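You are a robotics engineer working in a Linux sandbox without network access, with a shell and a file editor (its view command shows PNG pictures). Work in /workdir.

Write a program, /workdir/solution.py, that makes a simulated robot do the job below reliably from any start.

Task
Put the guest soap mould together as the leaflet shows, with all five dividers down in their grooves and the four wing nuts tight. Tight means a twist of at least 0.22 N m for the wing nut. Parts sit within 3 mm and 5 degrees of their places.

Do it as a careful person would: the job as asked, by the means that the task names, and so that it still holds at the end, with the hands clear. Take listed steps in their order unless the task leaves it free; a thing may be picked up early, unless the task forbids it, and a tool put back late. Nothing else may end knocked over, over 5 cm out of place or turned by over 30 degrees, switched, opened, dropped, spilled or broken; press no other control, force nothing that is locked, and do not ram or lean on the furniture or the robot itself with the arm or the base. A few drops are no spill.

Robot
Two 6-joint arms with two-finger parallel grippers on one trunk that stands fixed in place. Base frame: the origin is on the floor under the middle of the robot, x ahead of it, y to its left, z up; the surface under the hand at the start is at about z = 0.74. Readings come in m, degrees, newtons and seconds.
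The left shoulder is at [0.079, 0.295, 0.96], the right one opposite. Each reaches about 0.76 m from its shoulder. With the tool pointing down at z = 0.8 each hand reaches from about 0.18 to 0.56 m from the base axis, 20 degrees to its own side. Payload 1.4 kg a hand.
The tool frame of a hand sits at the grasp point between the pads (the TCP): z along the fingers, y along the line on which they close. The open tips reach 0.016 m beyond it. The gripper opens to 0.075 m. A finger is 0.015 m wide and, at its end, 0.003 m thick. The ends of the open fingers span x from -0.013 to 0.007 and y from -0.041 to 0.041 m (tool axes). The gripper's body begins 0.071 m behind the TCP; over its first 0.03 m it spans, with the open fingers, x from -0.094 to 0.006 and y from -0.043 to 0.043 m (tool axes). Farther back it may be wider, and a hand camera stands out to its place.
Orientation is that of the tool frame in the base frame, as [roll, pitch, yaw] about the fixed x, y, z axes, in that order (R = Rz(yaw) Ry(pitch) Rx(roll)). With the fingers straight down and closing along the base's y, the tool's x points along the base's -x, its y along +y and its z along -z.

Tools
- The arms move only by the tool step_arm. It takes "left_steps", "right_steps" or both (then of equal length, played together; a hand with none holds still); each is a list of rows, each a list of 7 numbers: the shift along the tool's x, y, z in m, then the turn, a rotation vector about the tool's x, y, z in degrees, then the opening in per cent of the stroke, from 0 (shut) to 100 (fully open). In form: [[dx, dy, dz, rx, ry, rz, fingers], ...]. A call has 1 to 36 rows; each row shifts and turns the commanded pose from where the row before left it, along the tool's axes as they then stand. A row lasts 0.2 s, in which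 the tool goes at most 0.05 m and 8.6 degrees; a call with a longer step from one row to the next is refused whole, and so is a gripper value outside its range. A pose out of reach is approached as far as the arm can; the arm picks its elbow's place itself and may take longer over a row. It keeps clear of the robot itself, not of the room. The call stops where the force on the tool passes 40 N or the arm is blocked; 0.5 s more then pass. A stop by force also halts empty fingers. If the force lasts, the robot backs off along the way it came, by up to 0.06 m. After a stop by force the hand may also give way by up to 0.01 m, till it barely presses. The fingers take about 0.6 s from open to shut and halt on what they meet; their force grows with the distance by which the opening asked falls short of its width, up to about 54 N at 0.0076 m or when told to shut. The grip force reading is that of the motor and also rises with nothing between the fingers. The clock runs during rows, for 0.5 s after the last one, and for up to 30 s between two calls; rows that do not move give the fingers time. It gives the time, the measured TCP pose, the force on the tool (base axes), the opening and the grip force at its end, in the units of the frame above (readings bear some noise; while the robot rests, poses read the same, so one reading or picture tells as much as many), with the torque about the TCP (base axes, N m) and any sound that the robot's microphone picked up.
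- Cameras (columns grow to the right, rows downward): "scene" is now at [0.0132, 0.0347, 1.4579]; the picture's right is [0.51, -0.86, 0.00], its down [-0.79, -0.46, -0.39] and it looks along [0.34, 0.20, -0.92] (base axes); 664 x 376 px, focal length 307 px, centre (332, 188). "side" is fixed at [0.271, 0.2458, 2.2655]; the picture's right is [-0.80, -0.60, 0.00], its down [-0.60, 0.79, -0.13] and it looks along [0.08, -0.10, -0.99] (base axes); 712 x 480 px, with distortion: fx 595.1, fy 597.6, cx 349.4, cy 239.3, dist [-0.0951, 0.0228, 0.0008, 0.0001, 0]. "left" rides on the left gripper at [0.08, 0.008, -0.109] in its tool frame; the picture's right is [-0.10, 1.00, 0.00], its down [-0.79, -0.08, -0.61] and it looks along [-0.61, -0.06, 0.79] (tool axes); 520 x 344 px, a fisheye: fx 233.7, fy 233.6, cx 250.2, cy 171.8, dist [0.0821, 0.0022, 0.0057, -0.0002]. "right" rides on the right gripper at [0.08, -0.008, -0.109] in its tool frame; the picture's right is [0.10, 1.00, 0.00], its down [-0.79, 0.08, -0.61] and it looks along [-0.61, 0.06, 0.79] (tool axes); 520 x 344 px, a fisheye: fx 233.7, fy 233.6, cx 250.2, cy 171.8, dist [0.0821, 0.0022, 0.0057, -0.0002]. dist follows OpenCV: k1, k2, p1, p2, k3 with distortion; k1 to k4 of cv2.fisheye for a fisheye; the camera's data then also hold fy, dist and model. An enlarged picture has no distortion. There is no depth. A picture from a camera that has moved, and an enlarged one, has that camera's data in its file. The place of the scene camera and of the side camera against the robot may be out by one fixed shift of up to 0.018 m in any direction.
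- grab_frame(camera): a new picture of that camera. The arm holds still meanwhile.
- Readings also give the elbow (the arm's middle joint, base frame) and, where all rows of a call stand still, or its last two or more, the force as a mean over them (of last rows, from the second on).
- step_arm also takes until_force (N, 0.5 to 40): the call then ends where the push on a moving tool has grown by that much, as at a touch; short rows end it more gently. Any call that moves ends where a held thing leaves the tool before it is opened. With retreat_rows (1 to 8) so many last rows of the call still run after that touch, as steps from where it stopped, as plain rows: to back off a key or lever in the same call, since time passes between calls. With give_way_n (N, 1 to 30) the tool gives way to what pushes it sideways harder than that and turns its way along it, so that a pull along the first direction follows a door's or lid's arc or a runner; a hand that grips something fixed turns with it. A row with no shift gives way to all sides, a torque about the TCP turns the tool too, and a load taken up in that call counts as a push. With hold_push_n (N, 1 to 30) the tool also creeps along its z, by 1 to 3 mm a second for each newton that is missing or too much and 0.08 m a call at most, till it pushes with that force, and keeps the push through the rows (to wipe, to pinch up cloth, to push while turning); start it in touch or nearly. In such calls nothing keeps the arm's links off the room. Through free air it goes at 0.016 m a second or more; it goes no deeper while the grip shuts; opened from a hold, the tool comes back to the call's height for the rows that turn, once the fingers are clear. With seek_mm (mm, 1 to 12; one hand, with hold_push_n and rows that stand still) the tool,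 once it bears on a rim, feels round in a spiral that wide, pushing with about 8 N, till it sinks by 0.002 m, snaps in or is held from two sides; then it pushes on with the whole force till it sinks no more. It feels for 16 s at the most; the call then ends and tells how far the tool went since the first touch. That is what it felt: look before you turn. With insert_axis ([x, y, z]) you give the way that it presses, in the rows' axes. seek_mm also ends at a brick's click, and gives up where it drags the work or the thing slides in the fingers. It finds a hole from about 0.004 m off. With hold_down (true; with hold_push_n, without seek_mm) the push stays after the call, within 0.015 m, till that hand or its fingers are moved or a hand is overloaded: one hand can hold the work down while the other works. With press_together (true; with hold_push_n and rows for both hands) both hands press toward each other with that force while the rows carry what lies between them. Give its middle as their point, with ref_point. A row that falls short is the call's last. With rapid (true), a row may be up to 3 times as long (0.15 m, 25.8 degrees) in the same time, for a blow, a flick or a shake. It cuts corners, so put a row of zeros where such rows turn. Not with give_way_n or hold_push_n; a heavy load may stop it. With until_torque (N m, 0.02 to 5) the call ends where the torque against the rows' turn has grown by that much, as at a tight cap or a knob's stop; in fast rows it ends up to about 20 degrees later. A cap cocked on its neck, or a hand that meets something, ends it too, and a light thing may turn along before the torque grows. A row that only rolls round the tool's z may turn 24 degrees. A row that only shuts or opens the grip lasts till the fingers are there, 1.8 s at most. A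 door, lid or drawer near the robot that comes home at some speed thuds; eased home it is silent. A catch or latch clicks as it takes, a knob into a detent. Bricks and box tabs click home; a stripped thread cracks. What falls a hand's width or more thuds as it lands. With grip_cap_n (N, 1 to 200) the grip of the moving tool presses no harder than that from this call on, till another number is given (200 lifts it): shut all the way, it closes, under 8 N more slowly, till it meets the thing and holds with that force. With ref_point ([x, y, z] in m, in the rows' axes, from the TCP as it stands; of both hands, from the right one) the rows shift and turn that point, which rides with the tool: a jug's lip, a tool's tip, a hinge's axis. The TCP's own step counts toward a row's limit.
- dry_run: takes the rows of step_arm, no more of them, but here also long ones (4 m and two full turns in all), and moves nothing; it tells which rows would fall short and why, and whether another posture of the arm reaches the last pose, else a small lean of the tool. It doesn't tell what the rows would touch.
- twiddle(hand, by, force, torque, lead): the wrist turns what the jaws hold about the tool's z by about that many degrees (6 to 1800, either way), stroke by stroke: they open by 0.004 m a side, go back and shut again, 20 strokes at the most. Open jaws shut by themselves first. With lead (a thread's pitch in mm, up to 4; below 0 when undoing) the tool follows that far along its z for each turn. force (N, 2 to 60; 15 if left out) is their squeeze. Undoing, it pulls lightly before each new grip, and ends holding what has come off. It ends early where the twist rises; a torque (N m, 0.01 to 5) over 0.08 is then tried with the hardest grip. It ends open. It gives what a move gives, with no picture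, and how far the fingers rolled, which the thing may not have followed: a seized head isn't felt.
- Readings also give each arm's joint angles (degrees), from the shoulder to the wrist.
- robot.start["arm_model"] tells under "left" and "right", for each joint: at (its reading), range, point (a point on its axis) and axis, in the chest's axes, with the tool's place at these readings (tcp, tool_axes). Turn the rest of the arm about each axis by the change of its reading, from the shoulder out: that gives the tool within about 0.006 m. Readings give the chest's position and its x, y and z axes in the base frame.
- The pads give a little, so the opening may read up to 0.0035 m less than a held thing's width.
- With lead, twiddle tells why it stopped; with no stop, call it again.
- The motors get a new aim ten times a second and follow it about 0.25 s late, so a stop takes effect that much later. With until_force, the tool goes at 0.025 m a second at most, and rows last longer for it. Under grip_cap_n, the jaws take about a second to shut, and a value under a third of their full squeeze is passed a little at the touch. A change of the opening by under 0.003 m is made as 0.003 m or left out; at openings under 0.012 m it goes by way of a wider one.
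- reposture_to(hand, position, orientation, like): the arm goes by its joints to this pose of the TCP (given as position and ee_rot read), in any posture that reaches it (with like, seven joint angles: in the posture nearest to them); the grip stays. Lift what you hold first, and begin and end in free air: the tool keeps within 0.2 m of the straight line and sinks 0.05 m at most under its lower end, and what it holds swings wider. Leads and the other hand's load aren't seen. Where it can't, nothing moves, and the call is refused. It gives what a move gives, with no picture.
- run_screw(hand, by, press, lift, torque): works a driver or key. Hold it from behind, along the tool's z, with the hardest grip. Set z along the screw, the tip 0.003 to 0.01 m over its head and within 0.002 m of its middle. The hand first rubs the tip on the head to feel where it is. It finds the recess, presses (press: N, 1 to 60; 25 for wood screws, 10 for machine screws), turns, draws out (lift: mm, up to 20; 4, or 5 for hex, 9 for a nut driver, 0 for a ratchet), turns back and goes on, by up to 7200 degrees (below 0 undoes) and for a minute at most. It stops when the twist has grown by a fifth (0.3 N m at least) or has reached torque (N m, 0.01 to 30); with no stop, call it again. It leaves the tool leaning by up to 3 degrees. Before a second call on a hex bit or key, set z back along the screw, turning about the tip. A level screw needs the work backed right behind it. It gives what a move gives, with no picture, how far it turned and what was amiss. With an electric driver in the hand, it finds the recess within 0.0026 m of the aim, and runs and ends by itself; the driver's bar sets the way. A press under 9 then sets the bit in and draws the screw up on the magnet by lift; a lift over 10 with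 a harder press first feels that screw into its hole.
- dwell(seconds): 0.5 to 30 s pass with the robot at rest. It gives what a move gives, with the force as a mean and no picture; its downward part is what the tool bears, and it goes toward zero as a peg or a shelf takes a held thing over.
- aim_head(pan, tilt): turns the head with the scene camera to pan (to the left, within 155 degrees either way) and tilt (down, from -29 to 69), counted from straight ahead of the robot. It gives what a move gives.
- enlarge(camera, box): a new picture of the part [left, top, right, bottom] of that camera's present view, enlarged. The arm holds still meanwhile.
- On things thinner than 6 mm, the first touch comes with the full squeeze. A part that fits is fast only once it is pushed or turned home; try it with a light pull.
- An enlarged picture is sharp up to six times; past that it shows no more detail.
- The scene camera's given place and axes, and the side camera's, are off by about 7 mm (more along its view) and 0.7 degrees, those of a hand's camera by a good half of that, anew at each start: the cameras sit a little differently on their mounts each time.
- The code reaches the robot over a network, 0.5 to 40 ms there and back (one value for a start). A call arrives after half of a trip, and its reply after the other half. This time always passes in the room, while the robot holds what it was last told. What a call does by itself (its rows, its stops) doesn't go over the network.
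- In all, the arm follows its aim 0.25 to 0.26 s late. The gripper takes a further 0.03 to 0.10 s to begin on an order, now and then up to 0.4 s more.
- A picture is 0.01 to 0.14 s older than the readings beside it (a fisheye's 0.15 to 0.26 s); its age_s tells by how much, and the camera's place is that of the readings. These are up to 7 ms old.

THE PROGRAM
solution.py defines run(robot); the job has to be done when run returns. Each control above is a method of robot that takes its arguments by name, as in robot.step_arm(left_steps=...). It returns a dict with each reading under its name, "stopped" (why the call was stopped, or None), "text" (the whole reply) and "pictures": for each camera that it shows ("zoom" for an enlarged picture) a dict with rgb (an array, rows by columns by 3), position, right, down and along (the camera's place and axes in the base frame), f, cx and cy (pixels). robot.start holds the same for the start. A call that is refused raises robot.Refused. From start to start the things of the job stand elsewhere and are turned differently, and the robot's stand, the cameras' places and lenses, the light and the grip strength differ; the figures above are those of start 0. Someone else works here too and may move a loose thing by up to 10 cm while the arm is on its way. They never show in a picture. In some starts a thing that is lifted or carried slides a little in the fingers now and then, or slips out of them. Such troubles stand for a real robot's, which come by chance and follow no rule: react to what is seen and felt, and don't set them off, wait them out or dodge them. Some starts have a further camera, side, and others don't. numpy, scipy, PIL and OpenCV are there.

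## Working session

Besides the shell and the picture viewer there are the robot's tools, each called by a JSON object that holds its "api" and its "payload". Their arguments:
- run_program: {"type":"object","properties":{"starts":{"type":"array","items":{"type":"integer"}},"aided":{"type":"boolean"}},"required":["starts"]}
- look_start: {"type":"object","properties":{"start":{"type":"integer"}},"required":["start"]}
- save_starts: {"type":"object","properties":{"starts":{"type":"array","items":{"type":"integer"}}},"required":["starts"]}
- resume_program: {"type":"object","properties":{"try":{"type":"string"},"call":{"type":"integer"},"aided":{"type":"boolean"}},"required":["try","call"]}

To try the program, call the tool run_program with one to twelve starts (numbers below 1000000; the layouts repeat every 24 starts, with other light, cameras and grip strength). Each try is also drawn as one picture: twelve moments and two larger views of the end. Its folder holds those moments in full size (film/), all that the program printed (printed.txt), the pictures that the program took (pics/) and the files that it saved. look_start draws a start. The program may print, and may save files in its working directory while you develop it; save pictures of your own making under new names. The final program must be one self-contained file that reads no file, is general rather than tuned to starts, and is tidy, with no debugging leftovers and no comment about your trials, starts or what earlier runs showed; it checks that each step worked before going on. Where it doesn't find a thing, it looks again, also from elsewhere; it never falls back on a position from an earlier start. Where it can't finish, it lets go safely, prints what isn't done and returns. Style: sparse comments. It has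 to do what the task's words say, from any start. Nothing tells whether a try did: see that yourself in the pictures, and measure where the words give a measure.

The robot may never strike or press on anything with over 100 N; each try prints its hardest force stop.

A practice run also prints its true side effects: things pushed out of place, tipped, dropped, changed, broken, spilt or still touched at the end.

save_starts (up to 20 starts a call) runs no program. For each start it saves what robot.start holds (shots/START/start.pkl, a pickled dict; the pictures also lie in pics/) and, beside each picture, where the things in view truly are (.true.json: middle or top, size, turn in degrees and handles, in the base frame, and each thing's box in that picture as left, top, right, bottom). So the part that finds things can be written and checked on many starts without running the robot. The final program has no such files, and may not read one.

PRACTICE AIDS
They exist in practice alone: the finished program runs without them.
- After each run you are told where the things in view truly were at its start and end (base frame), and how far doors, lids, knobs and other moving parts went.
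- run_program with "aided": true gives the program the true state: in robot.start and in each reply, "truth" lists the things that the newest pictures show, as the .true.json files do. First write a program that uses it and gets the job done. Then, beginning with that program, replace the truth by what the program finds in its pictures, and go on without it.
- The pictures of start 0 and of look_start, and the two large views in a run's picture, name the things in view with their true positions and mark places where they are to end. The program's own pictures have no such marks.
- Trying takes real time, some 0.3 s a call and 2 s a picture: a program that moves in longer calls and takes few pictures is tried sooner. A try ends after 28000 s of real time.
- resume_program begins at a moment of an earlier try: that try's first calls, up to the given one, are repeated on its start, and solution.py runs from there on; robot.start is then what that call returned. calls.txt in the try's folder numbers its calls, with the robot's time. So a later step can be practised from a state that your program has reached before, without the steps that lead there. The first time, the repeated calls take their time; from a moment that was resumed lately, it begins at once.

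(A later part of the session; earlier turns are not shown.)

View /workdir/runs/041_start121/film.png

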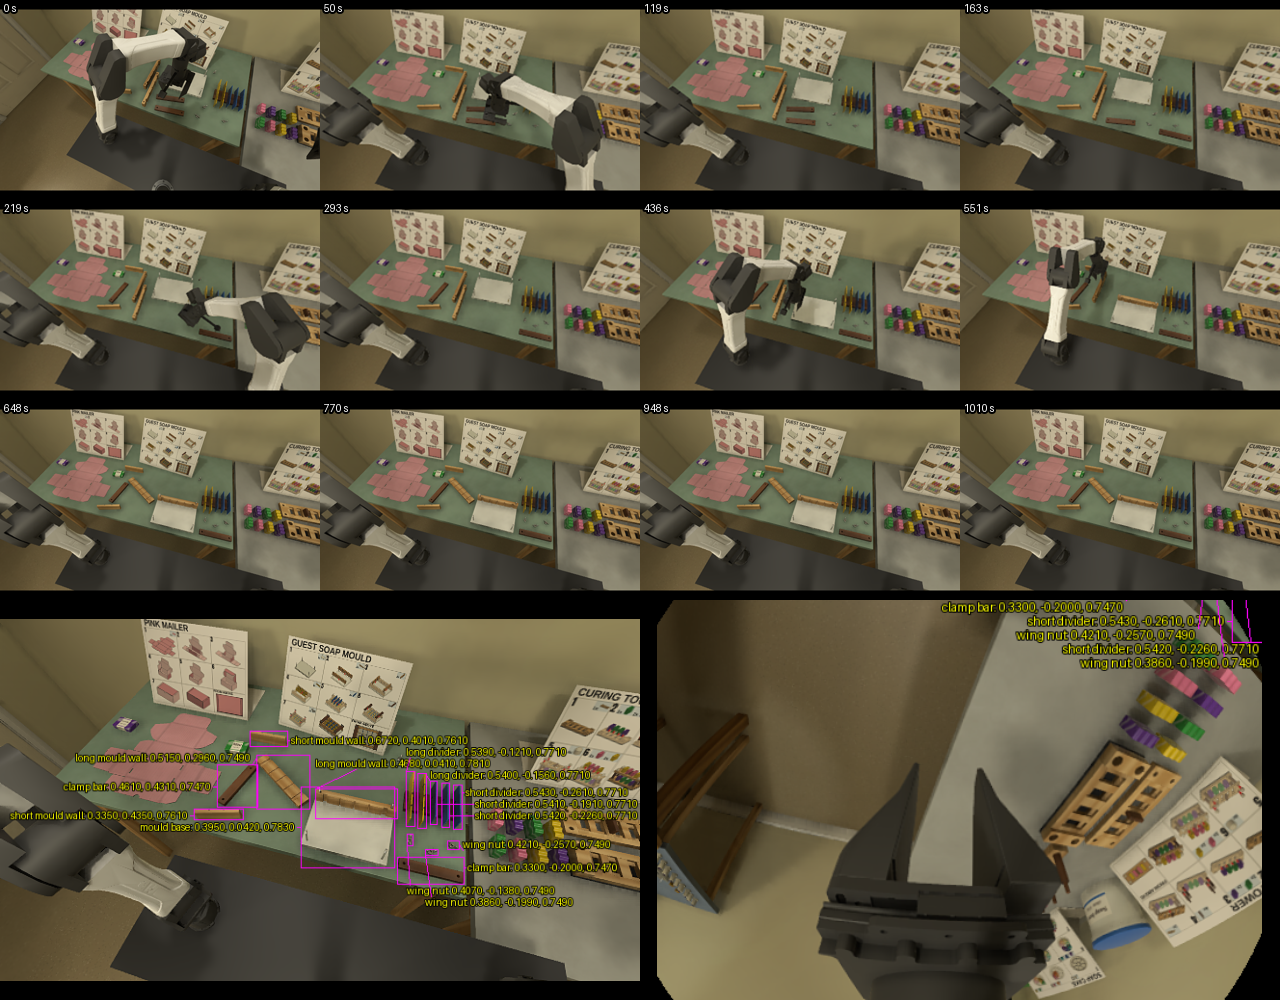

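```bash
cd /workdir && awk '{print}' runs/041_start121/calls.txt | cut -c1-200 | awk 'NR>=215 && NR<=330' ; ls runs/041_start121/pics | wc -l; ls runs/041_start121/pics | grep -v json | tr '\n' ' ' | cut -c1-4000
```

```text
215 518.7 s step_arm
216 520.3 s step_arm
217 522.9 s step_arm
218 524.0 s step_arm
219 525.5 s step_arm
220 526.9 s step_arm
221 528.3 s step_arm
222 529.7 s step_arm
223 532.2 s step_arm
224 533.2 s step_arm
225 534.5 s step_arm
226 536.2 s step_arm
227 538.1 s step_arm
228 539.0 s step_arm
229 539.0 s grab_frame
230 550.9 s step_arm
231 551.9 s step_arm
232 551.9 s grab_frame
233 554.3 s step_arm
234 555.2 s step_arm
235 555.3 s grab_frame
236 557.8 s step_arm
237 559.1 s step_arm
238 560.7 s step_arm
239 564.8 s step_arm
240 566.1 s step_arm
241 567.9 s step_arm
242 574.7 s step_arm
243 574.7 s grab_frame
244 574.8 s enlarge
245 574.8 s enlarge
246 574.9 s enlarge
247 574.9 s enlarge
248 575.0 s enlarge
249 575.0 s enlarge
250 575.1 s enlarge
251 575.1 s enlarge
252 575.2 s enlarge
253 586.8 s grab_frame
254 586.8 s enlarge
255 586.9 s enlarge
256 587.0 s enlarge
257 587.0 s enlarge
258 587.1 s enlarge
259 587.1 s enlarge
260 587.2 s enlarge
261 587.2 s enlarge
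262 587.3 s enlarge
263 617.3 s grab_frame
264 617.4 s enlarge
265 617.4 s enlarge
266 617.5 s enlarge
267 617.5 s enlarge
268 617.6 s enlarge
269 617.6 s enlarge
270 617.7 s enlarge
271 617.7 s enlarge
272 617.8 s enlarge
273 647.8 s grab_frame
274 647.8 s enlarge
275 647.9 s enlarge
276 647.9 s enlarge
277 648.0 s enlarge
278 648.0 s enlarge
279 648.1 s enlarge
280 648.2 s enlarge
281 648.2 s enlarge
282 648.3 s enlarge
283 678.3 s grab_frame
284 678.3 s enlarge
285 678.4 s enlarge
286 678.4 s enlarge
287 678.5 s enlarge
288 678.5 s enlarge
289 678.6 s enlarge
290 678.6 s enlarge
291 678.7 s enlarge
292 678.8 s enlarge
293 708.8 s grab_frame
294 708.8 s enlarge
295 708.9 s enlarge
296 708.9 s enlarge
297 709.0 s enlarge
298 709.0 s enlarge
299 709.1 s enlarge
300 709.1 s enlarge
301 709.2 s enlarge
302 709.2 s enlarge
303 739.2 s grab_frame
304 739.3 s enlarge
305 739.3 s enlarge
306 739.4 s enlarge
307 739.4 s enlarge
308 739.5 s enlarge
309 739.5 s enlarge
310 739.6 s enlarge
311 739.6 s enlarge
312 739.7 s enlarge
313 769.7 s grab_frame
314 769.8 s enlarge
315 769.8 s enlarge
316 769.9 s enlarge
317 769.9 s enlarge
318 770.0 s enlarge
319 770.0 s enlarge
320 770.1 s enlarge
321 770.1 s enlarge
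322 770.2 s enlarge
323 800.2 s grab_frame
324 800.2 s enlarge
325 800.3 s enlarge
326 800.3 s enlarge
327 800.4 s enlarge
328 800.4 s enlarge
329 800.5 s enlarge
330 800.5 s enlarge
450
000_left.png 000_right.png 000_scene.png 000_side.png 004_scene.png 005_zoom.png 006_zoom.png 007_zoom.png 008_zoom.png 009_zoom.png 010_zoom.png 011_zoom.png 012_zoom.png 013_zoom.png 017_right.png 018_zoom.png 019_zoom.png 020_right.png 024_right.png 028_right.png 034_left.png 035_zoom.png 036_zoom.png 037_left.png 041_left.png 045_left.png 052_right.png 055_right.png 063_right.png 064_zoom.png 074_left.png 078_left.png 085_left.png 086_zoom.png 096_right.png 097_zoom.png 101_right.png 102_zoom.png 109_right.png 110_zoom.png 119_right.png 120_zoom.png 123_right.png 124_zoom.png 131_right.png 132_zoom.png 142_left.png 155_left.png 159_left.png 171_left.png 174_left.png 185_left.png 189_left.png 199_left.png 203_left.png 213_left.png 217_left.png 227_left.png 231_left.png 234_left.png 240_left.png 241_zoom.png 259_left.png 263_left.png 266_left.png 274_scene.png 275_zoom.png 276_zoom.png 277_zoom.png 278_zoom.png 279_zoom.png 280_zoom.png 281_zoom.png 282_zoom.png 283_zoom.png 284_scene.png 285_zoom.png 286_zoom.png 287_zoom.png 288_zoom.png 289_zoom.png 290_zoom.png 291_zoom.png 292_zoom.png 293_zoom.png 294_scene.png 295_zoom.png 296_zoom.png 297_zoom.png 298_zoom.png 299_zoom.png 300_zoom.png 301_zoom.png 302_zoom.png 303_zoom.png 304_scene.png 305_zoom.png 306_zoom.png 307_zoom.png 308_zoom.png 309_zoom.png 310_zoom.png 311_zoom.png 312_zoom.png 313_zoom.png 314_scene.png 315_zoom.png 316_zoom.png 317_zoom.png 318_zoom.png 319_zoom.png 320_zoom.png 321_zoom.png 322_zoom.png 323_zoom.png 324_scene.png 325_zoom.png 326_zoom.png 327_zoom.png 328_zoom.png 329_zoom.png 330_zoom.png 331_zoom.png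 332_zoom.png 333_zoom.png 334_scene.png 335_zoom.png 336_zoom.png 337_zoom.png 338_zoom.png 339_zoom.png 340_zoom.png 341_zoom.png 342_zoom.png 343_zoom.png 344_scene.png 345_zoom.png 346_zoom.png 347_zoom.png 348_zoom.png 349_zoom.png 350_zoom.png 351_zoom.png 352_zoom.png 353_zoom.png 354_scene.png 355_zoom.png 356_zoom.png 357_zoom.png 358_zoom.png 359_zoom.png 360_zoom.png 361_zoom.png 362_zoom.png 363_zoom.png 364_scene.png 365_zoom.png 366_zoom.png 367_zoom.png 368_zoom.png 369_zoom.png 370_zoom.png 371_zoom.png 372_zoom.png 373_zoom.png 374_scene.png 375_zoom.png 376_zoom.png 377_zoom.png 378_zoom.png 379_zoom.png 380_zoom.png 381_zoom.png 382_zoom.png 383_zoom.png 384_scene.png 385_zoom.png 386_zoom.png 387_zoom.png 388_zoom.png 389_zoom.png 390_zoom.png 391_zoom.png 392_zoom.png 393_zoom.png 394_scene.png 395_zoom.png 396_zoom.png 397_zoom.png 398_zoom.png 399_zoom.png 400_zoom.png 401_zoom.png 402_zoom.png 403_zoom.png 404_scene.png 405_zoom.png 406_zoom.png 407_zoom.png 408_zoom.png 409_zoom.png 410_zoom.png 411_zoom.png 412_zoom.png 413_zoom.png 414_scene.png 415_zoom.png 416_zoom.png 417_zoom.png 418_zoom.png 419_zoom.png 420_zoom.png 421_zoom.png 422_zoom.png 423_zoom.png 424_scene.png 425_zoom.png 426_zoom.png 427_zoom.png 428_zoom.png 429_zoom.png 430_zoom.png 431_zoom.png 432_zoom.png 433_zoom.png 
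```

```bash
cd /workdir && cat src/i_hands.py
```

```text
# ---------------------------------------------------------------- handling

SLIDE = 7 * MM


def parked(arm):
    return np.array([75 * np.sign(arm.chain.root[1]), 0, 83, 97, 0, 0]) * DEG


class Hands:
    def __init__(self, robot):
        self.robot = robot
        self.arms = [Arm(robot, hand) for hand in HANDS]
        self.eyes = Eyes(robot, self.arms)
        self.parts = self.eyes.parts
        self.survey = Survey(self.eyes)
        self.planner = Planner(self.arms, self.survey)
        self.working, self.thread, self.calibrated = None, None, []

    @property
    def base(self):
        return self.eyes.of("base")[0]

    def route(self, arm, goal):
        """Poses that lead to the goal, no higher than it takes to clear everything on the way."""
        ground = self.planner.ground(arm.held)
        body = hand_skin(round(max(arm.width, arm.opening), 3))
        if arm.held:
            body = np.vstack([body, apply(arm.held.T @ shift(z=-SLIDE), lattice(arm.held.shape.block(), 0.015))])
        inland, best = depth_inside(self.survey.table), (np.inf, None)
        for radii in ((0, 1), (0.26, 0.46), (0.26, 0.40), (0.3, 0.34)):
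            stops = []
            for T in (arm.tool.T, goal):
                out = (T[:3, 3] - arm.chain.root) * (1, 1, 0)
                stops.append(pose(p=unit(out) * np.clip(np.linalg.norm(out), *radii) - out) @ T)
            knots = [arm.angles_for(T) for T in (arm.tool.T, *stops, goal)]
            path = [knots[0]]
            for a, b in zip(knots, knots[1:]):
                path += list(np.linspace(a, b, 1 + int(np.ceil(2.5 * arm.strides(a, b, 0.6) - 0.01)))[1:])
            poses, read = np.array([(arm.true_pose(q), arm.chain.pose(q)) for q in path]).swapaxes(0, 1)
            lift = np.maximum(0.014 - ground.gap(poses, body, 0.014), 0)
            lift = np.array([lift[max(i - 2, 0):i + 3].max() for i in range(len(lift))])
            lift = np.minimum(np.maximum.accumulate(lift), np.maximum.accumulate(lift[::-1])[::-1])
            poses[:, 2, 3] += lift
            read[:, 2, 3] += lift
            q, spare = arm.chain.solve(read)
            strain = np.maximum(arm.chain.limits[:, 0] - q, q - np.minimum(arm.chain.limits[:, 1], FOLDED + 5 * DEG)).max() + 3 * DEG
            cost = lift.max() + 0.0003 * len(path) + 4 * max(-spare.min(), 0) + 2 * max(strain, 0)
            cost += 0.002 * np.sum(lookup(inland, poses[:, :3, 3]) < 0.015) * bool(arm.held)
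            best = min(best, (cost, poses), key=lambda b: b[0])
        if best[0] > 0.3:
            raise Trouble("the way is blocked")
        return best[1]

    def travel(self, arm, goal):
        poses = self.route(arm, goal)
        arm.along([poses[0]], 0.012, list(poses[2:-1:2]) + [poses[-1]], [goal])
        arm.trim(goal, 0.35)

    def park(self):
        if self.working:
            self.travel(self.working, self.working.true_pose(parked(self.working)))
        self.working = None

    def use(self, arm):
        if self.working is not arm:
            self.park()
            self.working = arm
        if arm not in self.calibrated:
            self.calibrate(arm)
            self.calibrated.append(arm)

    def calibrate(self, arm):
        """Looks at the fingertips and the table from a few postures."""
        toward = self.base.world[:2, 3] - arm.chain.root[:2]
        mounted = seen = 0
        arm.opening = STROKE
        for swing, twist_, lean in ((-5, 0, -15), (10, 45, 0), (-15, -45, 0), (20, 0, 0), (0, 20, -25), (-30, 0, 0)):
            angle = np.arctan2(toward[1], toward[0]) + swing * DEG * np.sign(arm.chain.root[1]) * -1
            spot = arm.chain.root[:2] + 0.39 * np.array([np.cos(angle), np.sin(angle)])
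            self.travel(arm, flat(*spot, angle + twist_ * DEG, TABLE + 0.16) @ DOWN @ turn(y=lean * DEG))
            mounted = mounted or self.eyes.calibrate_mount(arm)
            if mounted:
                self.eyes.fit(arm, self.eyes.view(arm), {p: level(p, DISTURBED * 0.5) for p in self.parts if p.parent is None}, (6, 4, 2, 1))
                seen += 1
            if seen == 3:
                return
        if not seen:
            raise Trouble(f"the {arm.hand} camera does not show the fingertips")

    def spot(self, arm, part, wide):
        """Looks at a part on the table or in the rack from close by."""
        view = self.eyes.view(arm, [part.middle] * (part.kind == "nut"))
        root = part.parent or part
        if part.kind == "nut":
            self.eyes.fit(arm, view)
            angles, span, step = (range(-90, 90, 6), 0.012, MM) if wide else (range(-8, 9, 2), 0.003, 0.5 * MM)
            for _ in range(1 + wide):
                score = search(view, part, self.parts, [turn(z=a * DEG) for a in angles], grid(span, span, 0, step), step)
                log("  search %.2f" % score)
                if score > 0.25:
                    break
                span *= 2.5
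            fit = self.eyes.fit(arm, view, reaches=(1, 0.5))
        elif wide:
            fit = self.eyes.fit(arm, view, {root: 0.5 * FALLEN if root.propped else level(root, DISTURBED)}, (8, 5, 3, 2, 1, 0.5))
        else:
            fit = self.eyes.fit(arm, view, reaches=(3, 2, 1, 0.5))
        if wide or self.eyes.shows(view, part):
            self.eyes.confirm(arm, fit, part)
        return view

    def hunt(self, spot):
        """Looks for a fallen bar from several sides with a hand camera."""
        views = [self.survey.view]
        for arm, T in self.planner.vantages(spot):
            self.use(arm)
            arm.opening = STROKE
            self.travel(arm, T)
            view = self.eyes.view(arm)
            self.eyes.fit(arm, view)
            views.append(View(frozen(arm.camera), view.pictures, map(frozen, view.hiding)))
        dump(self, views, spot)  # dev
        T = locate(SHAPES["bar"], views, self.parts, spot)
        if T is not None:
            middle = T @ shift(z=BAR_H / 2)
            forms = [Part(kind, middle @ turn(x=roll * DEG) @ shift(z=-SHAPES[kind].size[2] / 2))
                     for kind, roll in (("bar", 0), ("bar", 180), ("on_edge", 90), ("on_edge", 270))]
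            part = min(forms, key=lambda p: min(self.planner.picks(p, self.planner.ground())[0].min() + RELAY * (p.kind != "bar"), 20) - p.T[2, 2])
            if part.T[2, 2] > np.cos(4 * DEG) and part.T[2, 3] < TABLE + 2.5 * MM:
                part.T = flat(*part.T[:2, 3], yaw_of(part.T))
            log("HUNTED", part.kind, part.middle * 1000, part.T[2, :3], true_error(self, part))
            self.parts.append(part)
        return T is not None

    def reach(self, arm, T, within):
        arm.glide(T, 0.006)
        arm.trim(T, 0.35)
        e = arm.error(T)  # dev
        arm.settle(T, within, 2)
        log("   reach", e / U, arm.error(T) / U, arm.force)
        return np.all(np.abs(arm.error(T)) < 2 * within)

    def take(self, move):
        """Picks a part up, unless a close look shows that it lies otherwise than the move was planned for."""
        part, arm, grasps = move.part, move.arm, GRASPS[move.part.kind]
        self.use(arm)
        grip = tipped(move.tip) @ grasps.poses[move.grasp]
        rise = part.shape.size[2] - apply(grasps.poses[move.grasp], TIP * UP)[2]
        arm.opening = max(grasps.opening(move.grasp, move.tip), 0.04)
        self.travel(arm, part.world @ shift(z=rise + 0.03) @ grip)
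        planned, cost = part.world, self.planner.pick_cost(move)
        view = self.spot(arm, part, True)
        if part.kind in WALLS and groove_side(view, part, self.parts) < -0.25:
            part.T = part.T @ turn(z=np.pi)
            return
        if np.any(np.abs(untwist(inv(planned) @ part.world)) > sigmas(3, 3, 3, 3, 3, 3)) and self.planner.pick_cost(move) > cost + 1.3:
            log("  REPLAN", untwist(inv(planned) @ part.world) / U, cost, self.planner.pick_cost(move))
            return
        arm.opening = grasps.opening(move.grasp, move.tip)
        self.reach(arm, part.world @ shift(z=rise + 0.007) @ grip, sigmas(3, 2.5, 4, 1.5, 1.5, 1.5))
        self.spot(arm, part, False)
        if not self.reach(arm, part.world @ grip, sigmas(2, 1.5, 1.2 if part.kind in ("nut", "bar") else 3.5, 1.5, 1.5, 1.5)):
            raise Lost(f"the fingers do not get round the {part.shape.name}")
        if part.parent:
            part.T = part.T @ shift(z=1.5 * MM)
        move.origin = part.world
        self.seize(move, 3 * MM)

    def seize(self, move, play_along):
        """Shuts the fingers on the part that stands between them, notes how it lies in the hand, and lifts it."""
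        part, arm, grasps = move.part, move.arm, GRASPS[move.part.kind]
        off = untwist(inv(part.world @ tipped(move.tip) @ grasps.poses[move.grasp]) @ arm.tool.T) * (1, 0, 1, 0, 1, 0)
        arm.jaws(0)
        log("took", part.kind, off / U, "width", arm.width, arm.reply[arm.hand + "_grip_force"])
        thickness = grasps.thickness[move.grasp]
        if not max(thickness - 5 * MM, MM) < arm.width < thickness + 2.5 * MM:
            raise Lost(f"the fingers missed the {part.shape.name}")
        part.parent, part.T, arm.held, arm.grasped = arm.tool, inv(grasps.poses[move.grasp] @ twist(off)), part, arm.width
        if part.kind in DIVIDERS:
            view, turns = self.close_up(arm), turns_about(0.04 * UP, (0, 1, 0), np.arange(-2, 2.1, 0.5))
            search(view, part, [part], turns, grid(play_along, 0, 0, 0.25 * MM), 0.4 * MM, (0, -1), 0.05, 0.03)
            Fit([view], [part], {part: sigmas(1.5, 0.3, 0.2, 0.4, 1.2, 0.5)}, reaches=(1, 0.5))
            log("  reference", untwist(grasps.poses[move.grasp] @ twist(off) @ part.T) / U)
        part.gripped = part.T
        arm.glide(shift(z=0.02) @ arm.tool.T, 0.005)

    def let_go(self, move, parent=None):
        move.arm.held = None
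        move.part.attach(parent)
        move.arm.jaws(GRASPS[move.part.kind].opening(move.grasp))

    def regrip(self, move, ledge):
        """Stands a divider on a ledge and takes it afresh, which undoes any sliding in the fingers."""
        arm, part, grip = move.arm, move.part, GRASPS[move.part.kind].poses[move.grasp]
        part.T = inv(grip) @ shift(x=(grip @ part.T)[0, 3])
        self.travel(arm, shift(z=0.035) @ ledge @ inv(part.T))
        self.reach(arm, shift(z=0.028) @ ledge @ inv(part.T), sigmas(2, 1.5, 3, 1.5, 1.5, 1))
        arm.glide(shift(z=-MM) @ ledge @ inv(part.T), 0.003)
        log("  on ledge", untwist(inv(ledge) @ part.world) / U, arm.force)
        self.let_go(move)
        part.T, part.askew = ledge @ shift(*(inv(ledge) @ part.T)[:2, 3]), False
        arm.glide(part.world @ grip, 0.003)
        self.seize(move, 7 * MM)

    def close_up(self, arm):
        """A view with the held part's near end enlarged."""
        part = arm.held
        near = np.sign(apply(inv(part.T), arm.camera.T[:3, 3])[0]) * min(part.shape.size[0] / 2 - 0.01, 0.08)
        return self.eyes.view(arm, [part.middle if part.kind == "nut" else apply(part.world, (near, 0, 0))])

    def study(self, arm):
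        """Looks at the part in the hand and at what lies below it. A thin part, seen edge-on, shows only that it slid, not how."""
        part, view = arm.held, self.close_up(arm)
        before, pivot = part.T, apply(inv(part.T), 0.6 * TIP * UP)
        if part.kind != "nut":
            shifts = grid(4 * MM, 0, 12 * MM, MM) - 9 * MM * UP
            search(view, part, [part], turns_about(pivot, (0, 1, 0), range(-24, 25, 2)), shifts, MM, (0, -1), 0.25, 0.08, (8, 1, 1))
        elif self.eyes.shows(view, part):
            search(view, part, [part], turns_about(pivot, (0, 1, 0), range(-18, 19, 3)), grid(2 * MM, 0, 4 * MM) - 3 * MM * UP, reluctance=0.1)
        slid = untwist(inv(before) @ part.T)
        if np.all(np.abs(slid) < sigmas(4.5, 9, 2.6, 9, 3.5, 9)):
            part.T = before
        elif part.kind in IN_GROOVES:
            log("  SLID", slid / U)
            part.T, part.askew = before, True
        else:
            log("  SLID", slid / U)
            part.gripped = part.T
        expected = part.gripped @ twist(untwist(inv(part.gripped) @ part.T) * (1, 0, 1, 0, 1, 0))
        fit = self.eyes.fit(arm, view, {part: (sigmas(2, 0.3, 1.0, 0.4, 1.5, 0.5), expected)}, (3, 2, 1, 0.5))
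        log("  study", slid[::2] / U[::2], "across %.2f/%d" % fit.support(part, across=True))
        return fit

    def face(self, move, hover):
        """Studies the held part over the mould; makes sure that the mould is there and that the grip is still good."""
        move.arm.shake(hover)
        move.arm.trim(hover, 0.7)
        self.eyes.confirm(move.arm, self.study(move.arm), self.base)
        part = move.part
        depth = part.shape.size[2] - apply(inv(part.T), TIP * UP)[2]
        pivoted = np.linalg.norm(untwist(GRASPS[part.kind].poses[move.grasp] @ part.T)[3:])
        if part.kind not in IN_GROOVES and (depth < dict(bar=4, nut=12).get(part.kind, 9) * MM or pivoted > 14 * DEG):
            move.tries = np.inf
            raise Trouble(f"the {part.shape.name} has slid too far in the fingers")

    def put_aside(self, move):
        """Gives a move whose part is in the hand a free spot for its goal."""
        aside = None if move.part.kind in DIVIDERS else self.planner.relay(move.part, begun=move).goal
        move.slot, move.goal = None, move.origin if aside is None else aside

    def set_down(self, move):
        arm, part = move.arm, move.part
        self.travel(arm, shift(z=0.02) @ move.goal @ inv(part.T))
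        self.study(arm)
        self.reach(arm, shift(z=0.006) @ move.goal @ inv(part.T), sigmas(3, 3, 3, 1, 1, 2))
        arm.glide(shift(z=-0.003) @ move.goal @ inv(part.T), 0.003)
        arm.wait()
        log("set down", untwist(inv(move.goal) @ part.world) / U)
        self.let_go(move)
        part.relays, part.askew = part.relays + 1, False
        part.T, part.lost = flat(*part.T[:2, 3], yaw_of(part.T)), part.kind in TOPPLE
        arm.glide(pose(p=move.goal[:3, 2] * (part.shape.size[2] + 0.01)) @ arm.tool.T, 0.008)

    def drag(self, arm, stud, grasp, pull):
        """Pulls the base by a stud, and tells whether it came along."""
        self.use(arm)
        grip = GRASPS["stud"].poses[grasp]

        def at(z=0.0):
            return pose(p=apply(self.base.world, stud) + z * UP) @ grip

        arm.opening = 0.04
        self.travel(arm, at(0.04))
        self.spot(arm, self.base, True)
        arm.opening = GRASPS["stud"].opening(grasp)
        self.reach(arm, at(0.024), sigmas(2, 2, 3, 2, 2, 2))
        self.reach(arm, at(), sigmas(1.5, 2, 3, 2, 2, 2))
        arm.jaws(0)
        if arm.width < 2 * MM:
            raise Lost("the fingers missed the stud")
        start, before = arm.tool.T, apply(self.base.T, stud)
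        arm.glide(pose(p=pull + 0.008 * unit(pull)) @ start, 0.006)
        arm.wait()
        log("dragged", pull / MM, (arm.tool.T - start)[:3, 3] / MM, "width", arm.width, "force", arm.force)
        arm.shake(arm.tool.T, 1.2)
        self.base.T = dragged(self.base.T, stud, (arm.tool.T - start)[:3, 3])[-1]
        expected = self.base.T  # dev
        arm.jaws(GRASPS["stud"].opening(grasp))
        arm.glide(shift(z=0.045) @ arm.tool.T)
        view = self.eyes.view(arm)
        search(view, self.base, self.parts, turns_about(stud, UP, range(-16, 17)), grid(0.008, 0.008, 0, 2 * MM), 2 * MM)
        self.eyes.confirm(arm, self.eyes.fit(arm, view, {self.base: level(self.base, DISTURBED)}), self.base)
        log("   base off model", untwist(inv(expected) @ self.base.T) / U)
        return (apply(self.base.T, stud) - before) @ pull > 0.3 * pull @ pull

    def seated(self, arm, part):
        """Looks at a part in its slot from aside, where its height shows, and tells whether it is down."""
        seat, above = part.T, shift(z=0.045) @ arm.tool.T
        arm.glide(above, 0.008)
        offsets = np.array([0, -0.03, 0.03, -0.055, 0.055])
        stands = np.array([pose(p=y * part.world[:3, 1]) @ above for y in offsets])
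        self.travel(arm, stands[np.argmin(np.minimum(arm.effort(stands), 9) - 70 * np.abs(offsets))])
        view = self.eyes.view(arm)
        self.eyes.fit(arm, view, {part: sigmas(1, 1, 2, 1, 1, 0.5)})
        search(view, part, self.parts, turns_about((0, 0, 0), (0, 1, 0), range(-18, 19)), grid(0, 0, 0.023, MM) + 0.021 * UP, MM, (0,), reluctance=0.05)
        fit = self.eyes.fit(arm, view, {part: sigmas(1, 1, 2, 1, 1, 0.5)}, (2, 1, 0.5))
        ends = apply(inv(seat) @ part.T, np.outer((-0.5, 0.5), (part.shape.size[0], 0, 0)))
        log("  placed", part.kind, untwist(inv(part.nominal) @ part.T) / U, ends[:, 2] / MM, "%.2f/%d" % fit.support(part), "across %.2f/%d" % fit.support(part, across=True))
        if ends[:, 2].max() > 4.5 * MM or fit.support(part)[0] < 0.4:
            return False
        part.T = seat
        self.eyes.fit(arm, view, {part: sigmas(1, 1, 0.2, 0.4, 0.1, 0.5)}, (2, 1, 0.5))
        return True

    def insert(self, move):
        arm, part = move.arm, move.part
        mating = Mating(self.eyes, move)
        self.travel(arm, mating.hover())
        for attempt in range(4):
            self.face(move, mating.hover())
            if part.askew and part.kind in DIVIDERS:
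                self.regrip(move, mating.ledge())
                self.travel(arm, mating.hover())
                self.face(move, mating.hover())
            elif part.askew and part.kind == "short" and part.relays < 3:
                self.put_aside(move)
                return self.set_down(move)
            if mating.enter(attempt):
                break
            mating.withdraw()
            part.askew = True
        else:
            raise Trouble(f"the {part.shape.name} does not go in")
        part.slot, part.nominal = move.slot, SLOTS[part.kind][move.slot] @ mating.way
        self.let_go(move, self.base)
        part.T = inv(self.base.world) @ mating.seat()
        part.done = self.seated(arm, part)
        if not part.done:
            part.slot, part.askew = None, True
            part.attach(None)

    def start_nut(self, move):
        arm, nut, thread = move.arm, move.part, self.thread
        self.travel(arm, thread.aim(14))
        for attempt in range(4):
            self.face(move, thread.aim(12))
            try:
                if thread.start(attempt):
                    nut.slot = move.slot
                    return thread.swing_back(True)
            except Lost:
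                nut.slot, nut.lost = move.slot, False
                thread.release()
                raise
        raise Trouble("the wing nut does not take on its stud")

    def return_to_nut(self, move):
        arm, nut, thread = move.arm, move.part, self.thread
        self.use(arm)
        arm.opening = Threading.OPEN
        self.travel(arm, thread.around(35))
        if not thread.inspect():
            nut.slot, nut.lost = None, True
            nut.attach(None)
            raise Lost("the wing nut is not on its stud")
        arm.glide(thread.around(), 0.006)
        thread.line_up()

    def screw(self, move):
        """Starts the nut in the hand, or takes up one that is on its stud already, and runs it down until it is tight."""
        arm = move.arm
        thread = self.thread = Threading(self.eyes, move)
        if arm.held:
            self.start_nut(move)
        else:
            self.return_to_nut(move)
        for stroke in range(20):
            if thread.stroke():
                break
            thread.swing_back(stroke % 4 == 3)
        else:
            raise Trouble("the wing nut does not come tight")
        thread.release()
        arm.wait(3)
        arm.glide(shift(z=0.035) @ arm.tool.T, 0.008)
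        thread.inspect()
        if thread.height > Threading.SEATED + 3:
            raise Trouble("the wing nut is stuck above the bar")
        move.part.done = True
```

```bash
cd /workdir && cat src/j_job.py src/i_mate.py
```

```text
# ---------------------------------------------------------------- the job

class Job(Hands):
    PATIENCE = 16

    def __init__(self, robot):
        super().__init__(robot)
        self.move = self.place = None
        self.pulls_left = 0

    def loose(self, kind=None):
        return [p for p in self.parts if p.kind in SLOTS and p.slot is None and kind in (None, p.kind)]

    def free(self, kind):
        return [i for i in range(len(SLOTS[kind])) if i not in [p.slot for p in self.eyes.of(kind)]]

    def undone(self):
        counts = {kind: len(slots) - sum(p.done for p in self.eyes.of(kind)) for kind, slots in SLOTS.items()}
        return {kind: n for kind, n in counts.items() if n}

    def withdraw(self):
        arm = self.working
        if arm:
            if arm.held and arm.held.slot is not None:
                self.thread.release()
            if not arm.held:
                arm.jaws(min(max(arm.opening, arm.width + 0.014), STROKE))
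            arm.glide(shift(z=0.03) @ arm.tool.T, 0.006)
            self.park()

    def take_stock(self):
        """Gets the arms out of the picture and looks over the table, from more sides while anything is missing."""
        self.withdraw()
        for pan, tilt in ((15, 58), (-15, 55), (42, 55), (10, 45)):
            self.survey.run(pan, tilt)
            log("STOCK", self.survey.missing(), [(p.kind, p.middle[:2].round(3).tolist()) for p in self.loose() if p.parent is None])
            if self.survey.wanted("bar") and self.eyes.of("base") and not any(arm.held for arm in self.arms):
                lost = [p.middle * (1, 1, 0) + (TABLE + 0.035) * UP for p in self.survey.phantoms if p.shape.name == "clamp bar"]
                any(self.hunt(spot) for spot in self.survey.traces("bar") + lost[-1:])
                self.park()
                self.survey.find_clutter()
            if not self.survey.missing():
                return
        if not self.eyes.of("base"):
            raise Stuck("the mould base is not to be found")

    def deliver(self, move):
        self.use(move.arm)
        move.tries += 1
        if move.tries > 2 and move.part.kind not in DIVIDERS:
            self.put_aside(move)
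        if move.slot is None:
            self.set_down(move)
        elif move.part.kind == "nut":
            self.screw(move)
        else:
            self.insert(move)

    def carry_out(self, move):
        log("MOVE", say(move))
        self.move = move
        self.take(move)
        if move.arm.held:
            self.deliver(move)

    def fetch_base(self):
        """Takes one step toward having the base within easy reach of both arms; tells whether one was needed."""
        planner, base = self.planner, self.base
        if self.place is None:
            for arm in self.arms[::-1]:
                if arm not in self.calibrated:
                    self.use(arm)
            self.place, self.pulls_left = planner.choose_place(base, self.loose(), {kind: self.free(kind) for kind in SLOTS}), 12
            log("PLACE", untwist(inv(base.T) @ self.place) / U)
        if not self.pulls_left:
            return False
        workable = np.isfinite(planner.convenience(base.T[None], {"nut": ([], self.free("nut") or [0])})[0])
        if workable and np.linalg.norm(apply(self.place, STUDS) - apply(base.T, STUDS), axis=1).mean() < 0.012:
            self.place = base.T
        move = planner.clearing(base, self.place, self.loose())
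        drag = None if move else planner.next_drag(base, self.place, 0.006 if workable else -0.006)
        if move:
            self.carry_out(move)
        elif drag:
            self.pulls_left -= 1
            if not self.drag(*drag):
                self.pulls_left //= 3
        elif np.any(self.place != base.T):
            log("base", untwist(inv(self.place) @ base.T) / U)
            self.place = base.T
        else:
            self.pulls_left = 0
        return True

    def step(self):
        if self.move and self.move.arm.held:
            return self.deliver(self.move)
        self.move = None
        checkpoint(self)
        kind = next(iter(self.undone()))
        fallen = self.eyes.of("on_edge") + [p for p in self.loose() if p.propped]
        for part in fallen:
            move = self.planner.relay(part) if part.kind not in (kind, *DIVIDERS) else None
            if move and np.isfinite(move.cost):
                return self.carry_out(move)
        if self.fetch_base():
            return
        started = [p for p in self.eyes.of(kind) if p.slot is not None and not p.done]
        if started and not self.loose(kind):
            self.move = self.planner.retightening(started[0])
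            self.screw(self.move)
        elif self.loose(kind):
            parts = [p for p in fallen if p.kind == kind] or self.loose(kind)
            self.carry_out(self.planner.next_move(parts, {i: self.base.world @ SLOTS[kind][i] for i in self.free(kind)}))
        else:
            raise Stuck(f"a {SHAPES[kind].name} is not to be had")

    def work(self):
        play({arm: [parked(arm)] * 3 for arm in self.arms})
        unsure, troubles = True, 0
        for _ in range(90):
            try:
                if unsure or any(part.lost for part in self.parts):
                    self.take_stock()
                unsure = False
                if not self.undone():
                    break
                self.step()
            except Trouble as trouble:
                log("TROUBLE", trouble.args[0])
                unsure, troubles = True, troubles + 1
                if troubles > self.PATIENCE:
                    break
                if isinstance(trouble, Stuck):
                    self.place = None
                elif self.move:
                    self.planner.discourage(self.move)

    def finish(self):
        """Leaves the hands empty and clear, and says what is left to do."""
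        with suppress(Trouble):
            if self.move and self.move.arm.held and self.move.part.slot is None:
                self.put_aside(self.move)
                self.deliver(self.move)
        with suppress(Trouble):
            self.withdraw()
        for kind, count in self.undone().items():
            print(f"Not done: {count} x {SHAPES[kind].name}")


def run(robot):
    job = Job(robot)
    job.work()
    job.finish()


ON_STUDS = ("long", "bar")
BACK = 10.5


class Mating:
    """Steers a held part over its slot.

    A stance is, in mm: the shift toward the end away from the camera, then the sideways shift of that end and of the
    near end, then the heights of their lower corners.
    """

    def __init__(self, eyes, move):
        self.eyes, self.arm, self.part, self.kind, self.slot = eyes, move.arm, move.part, move.part.kind, move.slot
        self.base, self.length = eyes.of("base")[0], self.part.shape.size[0]
        self.way = turn(z=np.pi * round(yaw_of(inv(self.base.world @ SLOTS[self.kind][self.slot]) @ move.goal) / np.pi))
        self.far = -np.sign(apply(inv(self.part.T), self.arm.camera.T[:3, 3])[0])
        self.entry, self.bias = ENTRY[self.kind] / MM, 0.0

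    def seat(self):
        """Where the part belongs, going by where the walls that hold its ends have come to stand."""
        T = SLOTS[self.kind][self.slot]
        hosts = [p for p in self.eyes.of(dict(short="long", yellow="short", blue="long").get(self.kind)) if p.slot is not None]
        if len(hosts) == 2:
            ends = apply(T, np.outer((-0.5, 0.5), (self.length, 0, 0))) + WALL_H * UP
            for end in ends:
                host = min(hosts, key=lambda p: np.linalg.norm(p.T[:3, 3] - end))
                end[:] = apply(host.T @ inv(host.nominal), end)
            T = flat(*ends.mean(0)[:2], np.arctan2(*(ends[1] - ends[0])[1::-1]), T[2, 3])
        return self.base.world @ T @ self.way

    def aim(self, *stance):
        x, far_y, near_y, far_z, near_z = np.add(stance, (0, self.bias, self.bias, 0, 0)) * MM
        slant = turn(0, self.far * (near_z - far_z) / self.length, self.far * (far_y - near_y) / self.length)
        return self.seat() @ shift(self.far * x, (far_y + near_y) / 2, (far_z + near_z) / 2) @ slant @ inv(self.part.T)

    def stance(self):
        ends = apply(inv(self.seat()) @ self.part.world, np.outer((0.5, -0.5), (self.far * self.length, 0, 0))) / MM
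        return np.r_[self.far * ends[:, 0].mean(), ends[:, 1], ends[:, 2]]

    def steer(self, *legs):
        """Each leg is a stance and the number of rows to get there."""
        stances = [self.stance()]
        for *stance, rows in legs:
            stances += list(np.linspace(stances[-1], stance, rows + 1)[1:])
        return self.arm.run(self.arm.track([self.aim(*stance) for stance in stances[1:]]))

    def over(self, height):
        return self.aim(0, 0, 0, height, height)

    def hover(self):
        if self.kind in ON_STUDS:
            return self.over(self.entry + 18)
        return self.aim(-BACK, 0, 0, self.entry + 15, self.entry + 27)

    def ledge(self):
        """A place near its slot where a divider stands level: on a long wall, or across the long dividers."""
        if self.kind == "yellow":
            places = [self.base.world @ flat(0, k * STUD_Y, 0, PLATE + WALL_H) @ self.way for k in (-1, 1)]
        else:
            places = [self.seat() @ shift(-self.far * BACK * MM, k * CELL_X / 2, ENTRY["blue"]) for k in (-1, 1)]
        return min(places, key=lambda T: min(self.arm.effort(T @ inv(self.part.T)), 9) + 30 * np.linalg.norm((T - self.seat())[:3, 3]))

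    def onto_studs(self):
        above, below = self.over(self.entry + 4), self.entry - 9
        self.arm.glide(above, 0.003)
        self.arm.settle(above, sigmas(1, 1, 2.5, 0.8, 0.5, 0.4), 4)
        log("  above", self.stance())
        self.steer((0, 0, 0, below, below, 5))
        for size in (2.2, 3):
            log("  pressed", self.stance(), self.arm.force)
            if self.stance()[3:].max() < self.entry - 4.5:
                return True
            self.arm.shake(self.over(below), size)
        return self.stance()[3:].max() < self.entry - 4.5

    def into_slots(self, x, far, near):
        """Zigzags down to a slanting stance, so that the lower edge finds the slots of the long dividers."""
        rise = self.entry + 3 - np.interp(0.25, (0, 1), (far, near))
        above = self.aim(x, 0, 0, far + rise, near + rise)
        self.arm.glide(above, 0.003)
        self.arm.settle(above, sigmas(2.5, 0.9, 2.5, 1.5, 1.5, 0.6), 3)
        log("  over slots", self.stance())
        zigzag = (0, 4, 2), (2, 6, 2), (-2.4, 7.5, 5), (2.4, 9.5, 5), (-1.2, 13, 4)
        self.steer(*[(x, y, y, far + rise - sunk, near + rise - sunk, rows) for y, sunk, rows in zigzag], (x, 0, 0, far, near, 3))

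    def into_grooves(self, attempt):
        """The far end dips into the mould and feels along the wall for its groove; then the near end comes down."""
        top, push, wide = WALL_H / MM, 4 + 0.7 * attempt, 4.5 + 0.7 * attempt
        low, high = top - 12.5 - 2.5 * attempt, top + 7 - attempt
        sweep = ((0.55 * wide, 2), (-wide, 6), (wide, 7), (0, 3))
        dip = (-BACK - attempt, 0, 0, low, high)
        if self.kind == "blue":
            follow, sunk = -1, top - 16
            self.into_slots(dip[0], low, high)
        else:
            follow, sunk = 1, top - 10
            self.steer((*dip, 7))
        log("  dipped", self.stance(), self.arm.force)
        if self.stance()[3] > low + 3 or abs(self.stance()[1]) > 2.2:
            self.arm.shake(self.aim(*dip))
            log("  shaken", self.stance(), self.arm.force)
            if self.stance()[3] > top:
                return False
        self.steer((push, 0, 0, low, high, 5), *[(push, y, follow * y, low, high, rows) for y, rows in sweep], (push, 0, 0, sunk, top - 10, 7))
        log("  lowered", self.stance(), self.arm.force)
        if self.stance()[4] > top - 6.5:
            self.steer(*[(push, 0, y, sunk, top - 10, rows) for y, rows in sweep], (1.5, 0, 0, top - 12, top - 12, 2))
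            log("  swept", self.stance(), self.arm.force)
        return self.stance()[3:].max() < top - 5

    def enter(self, attempt):
        return (self.onto_studs() if self.kind in ON_STUDS else self.into_grooves(attempt)) and self.press_home(attempt)

    def press_home(self, attempt):
        """Goes down in stages, so that a jam is felt before it is forced, and shakes the part where it sticks."""
        height, stage, jams, self.bias = self.stance()[3:].mean(), 11, 0, 0.0
        while jams < 3:
            goal = height - stage if height > stage + 2 else -3.5
            self.steer((0, 0, 0, goal, goal, 1 + int((height - goal) / 5)))
            if goal < 0 or self.stance()[3:].mean() > goal + 4.5:
                self.arm.shake(self.over(goal - 2 * jams * (goal < 0)), 2.1 + 0.3 * jams)
            height = self.stance()[3:].mean()
            log("  down", self.stance(), self.arm.force)
            if self.stance()[3:].max() < 2 and goal < -2.5 or abs(self.stance()[0]) > 6.5:
                break
            jams, stage = (jams + 1, 11) if height > goal + 4.5 else (jams, 16)
        self.arm.run([self.arm.q] * 2)
        return height < (7 if attempt == 0 or self.kind in IN_GROOVES else 18)

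    def withdraw(self):
        """Comes up for another attempt, which will lean against the way that the soft arm swerved in this one."""
        *place, far, near = self.stance()
        if self.kind in IN_GROOVES:
            self.bias = np.clip(self.bias - 0.4 * np.mean(place[1:]), -1.5, 1.5)
        lift = max(self.entry + 6 - min(far, near), 0)
        self.steer((*np.clip(place, -2, 2), far + lift, near + lift, 1 + int(lift / 6)))
        self.arm.glide(self.hover(), 0.005)
```

```bash
cd /workdir && awk 'NR>=170 && NR<=243' runs/041_start121/calls.txt | tr '\n' ';' | cut -c1-2500; echo; python3 - <<'E'
import cv2, numpy as np
d='runs/041_start121/pics/'
names=['213_left','217_left','227_left','231_left','234_left','240_left','241_zoom','259_left','263_left','266_left']
ims=[]
for n in names:
    im=cv2.imread(d+n+'.png'); im=cv2.resize(im,(520,344)); cv2.putText(im,n,(5,20),0,0.7,(0,255,255),2); ims.append(im)
while len(ims)%3: ims.append(np.zeros_like(ims[0]))
cv2.imwrite('pics/m.jpg',np.vstack([np.hstack(ims[i:i+3]) for i in range(0,len(ims),3)]))
E
```

```text
170 418.9 s step_arm;171 420.2 s step_arm;172 421.1 s step_arm;173 421.1 s grab_frame;174 436.2 s step_arm;175 437.1 s step_arm;176 437.1 s grab_frame;177 439.1 s step_arm;178 440.5 s step_arm;179 442.0 s step_arm;180 443.8 s step_arm;181 444.7 s step_arm;182 447.3 s step_arm;183 448.6 s step_arm;184 449.9 s step_arm;185 450.9 s step_arm;186 450.9 s grab_frame;187 464.3 s step_arm;188 465.2 s step_arm;189 465.2 s grab_frame;190 467.4 s step_arm;191 469.0 s step_arm;192 470.4 s step_arm;193 472.1 s step_arm;194 473.1 s step_arm;195 475.6 s step_arm;196 476.9 s step_arm;197 478.3 s step_arm;198 479.2 s step_arm;199 479.2 s grab_frame;200 494.6 s step_arm;201 495.6 s step_arm;202 495.6 s grab_frame;203 497.7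 s step_arm;204 498.6 s step_arm;205 498.6 s grab_frame;206 501.1 s step_arm;207 502.5 s step_arm;208 503.8 s step_arm;209 508.7 s step_arm;210 511.3 s step_arm;211 511.3 s grab_frame;212 511.3 s enlarge;213 513.6 s step_arm;214 516.1 s step_arm;215 518.7 s step_arm;216 520.3 s step_arm;217 522.9 s step_arm;218 524.0 s step_arm;219 525.5 s step_arm;220 526.9 s step_arm;221 528.3 s step_arm;222 529.7 s step_arm;223 532.2 s step_arm;224 533.2 s step_arm;225 534.5 s step_arm;226 536.2 s step_arm;227 538.1 s step_arm;228 539.0 s step_arm;229 539.0 s grab_frame;230 550.9 s step_arm;231 551.9 s step_arm;232 551.9 s grab_frame;233 554.3 s step_arm;234 555.2 s step_arm;235 555.3 s grab_frame;236 557.8 s step_arm;237 559.1 s step_arm;238 560.7 s step_arm;239 564.8 s step_arm;240 566.1 s step_arm;241 567.9 s step_arm;242 574.7 s step_arm;243 574.7 s grab_frame;
```

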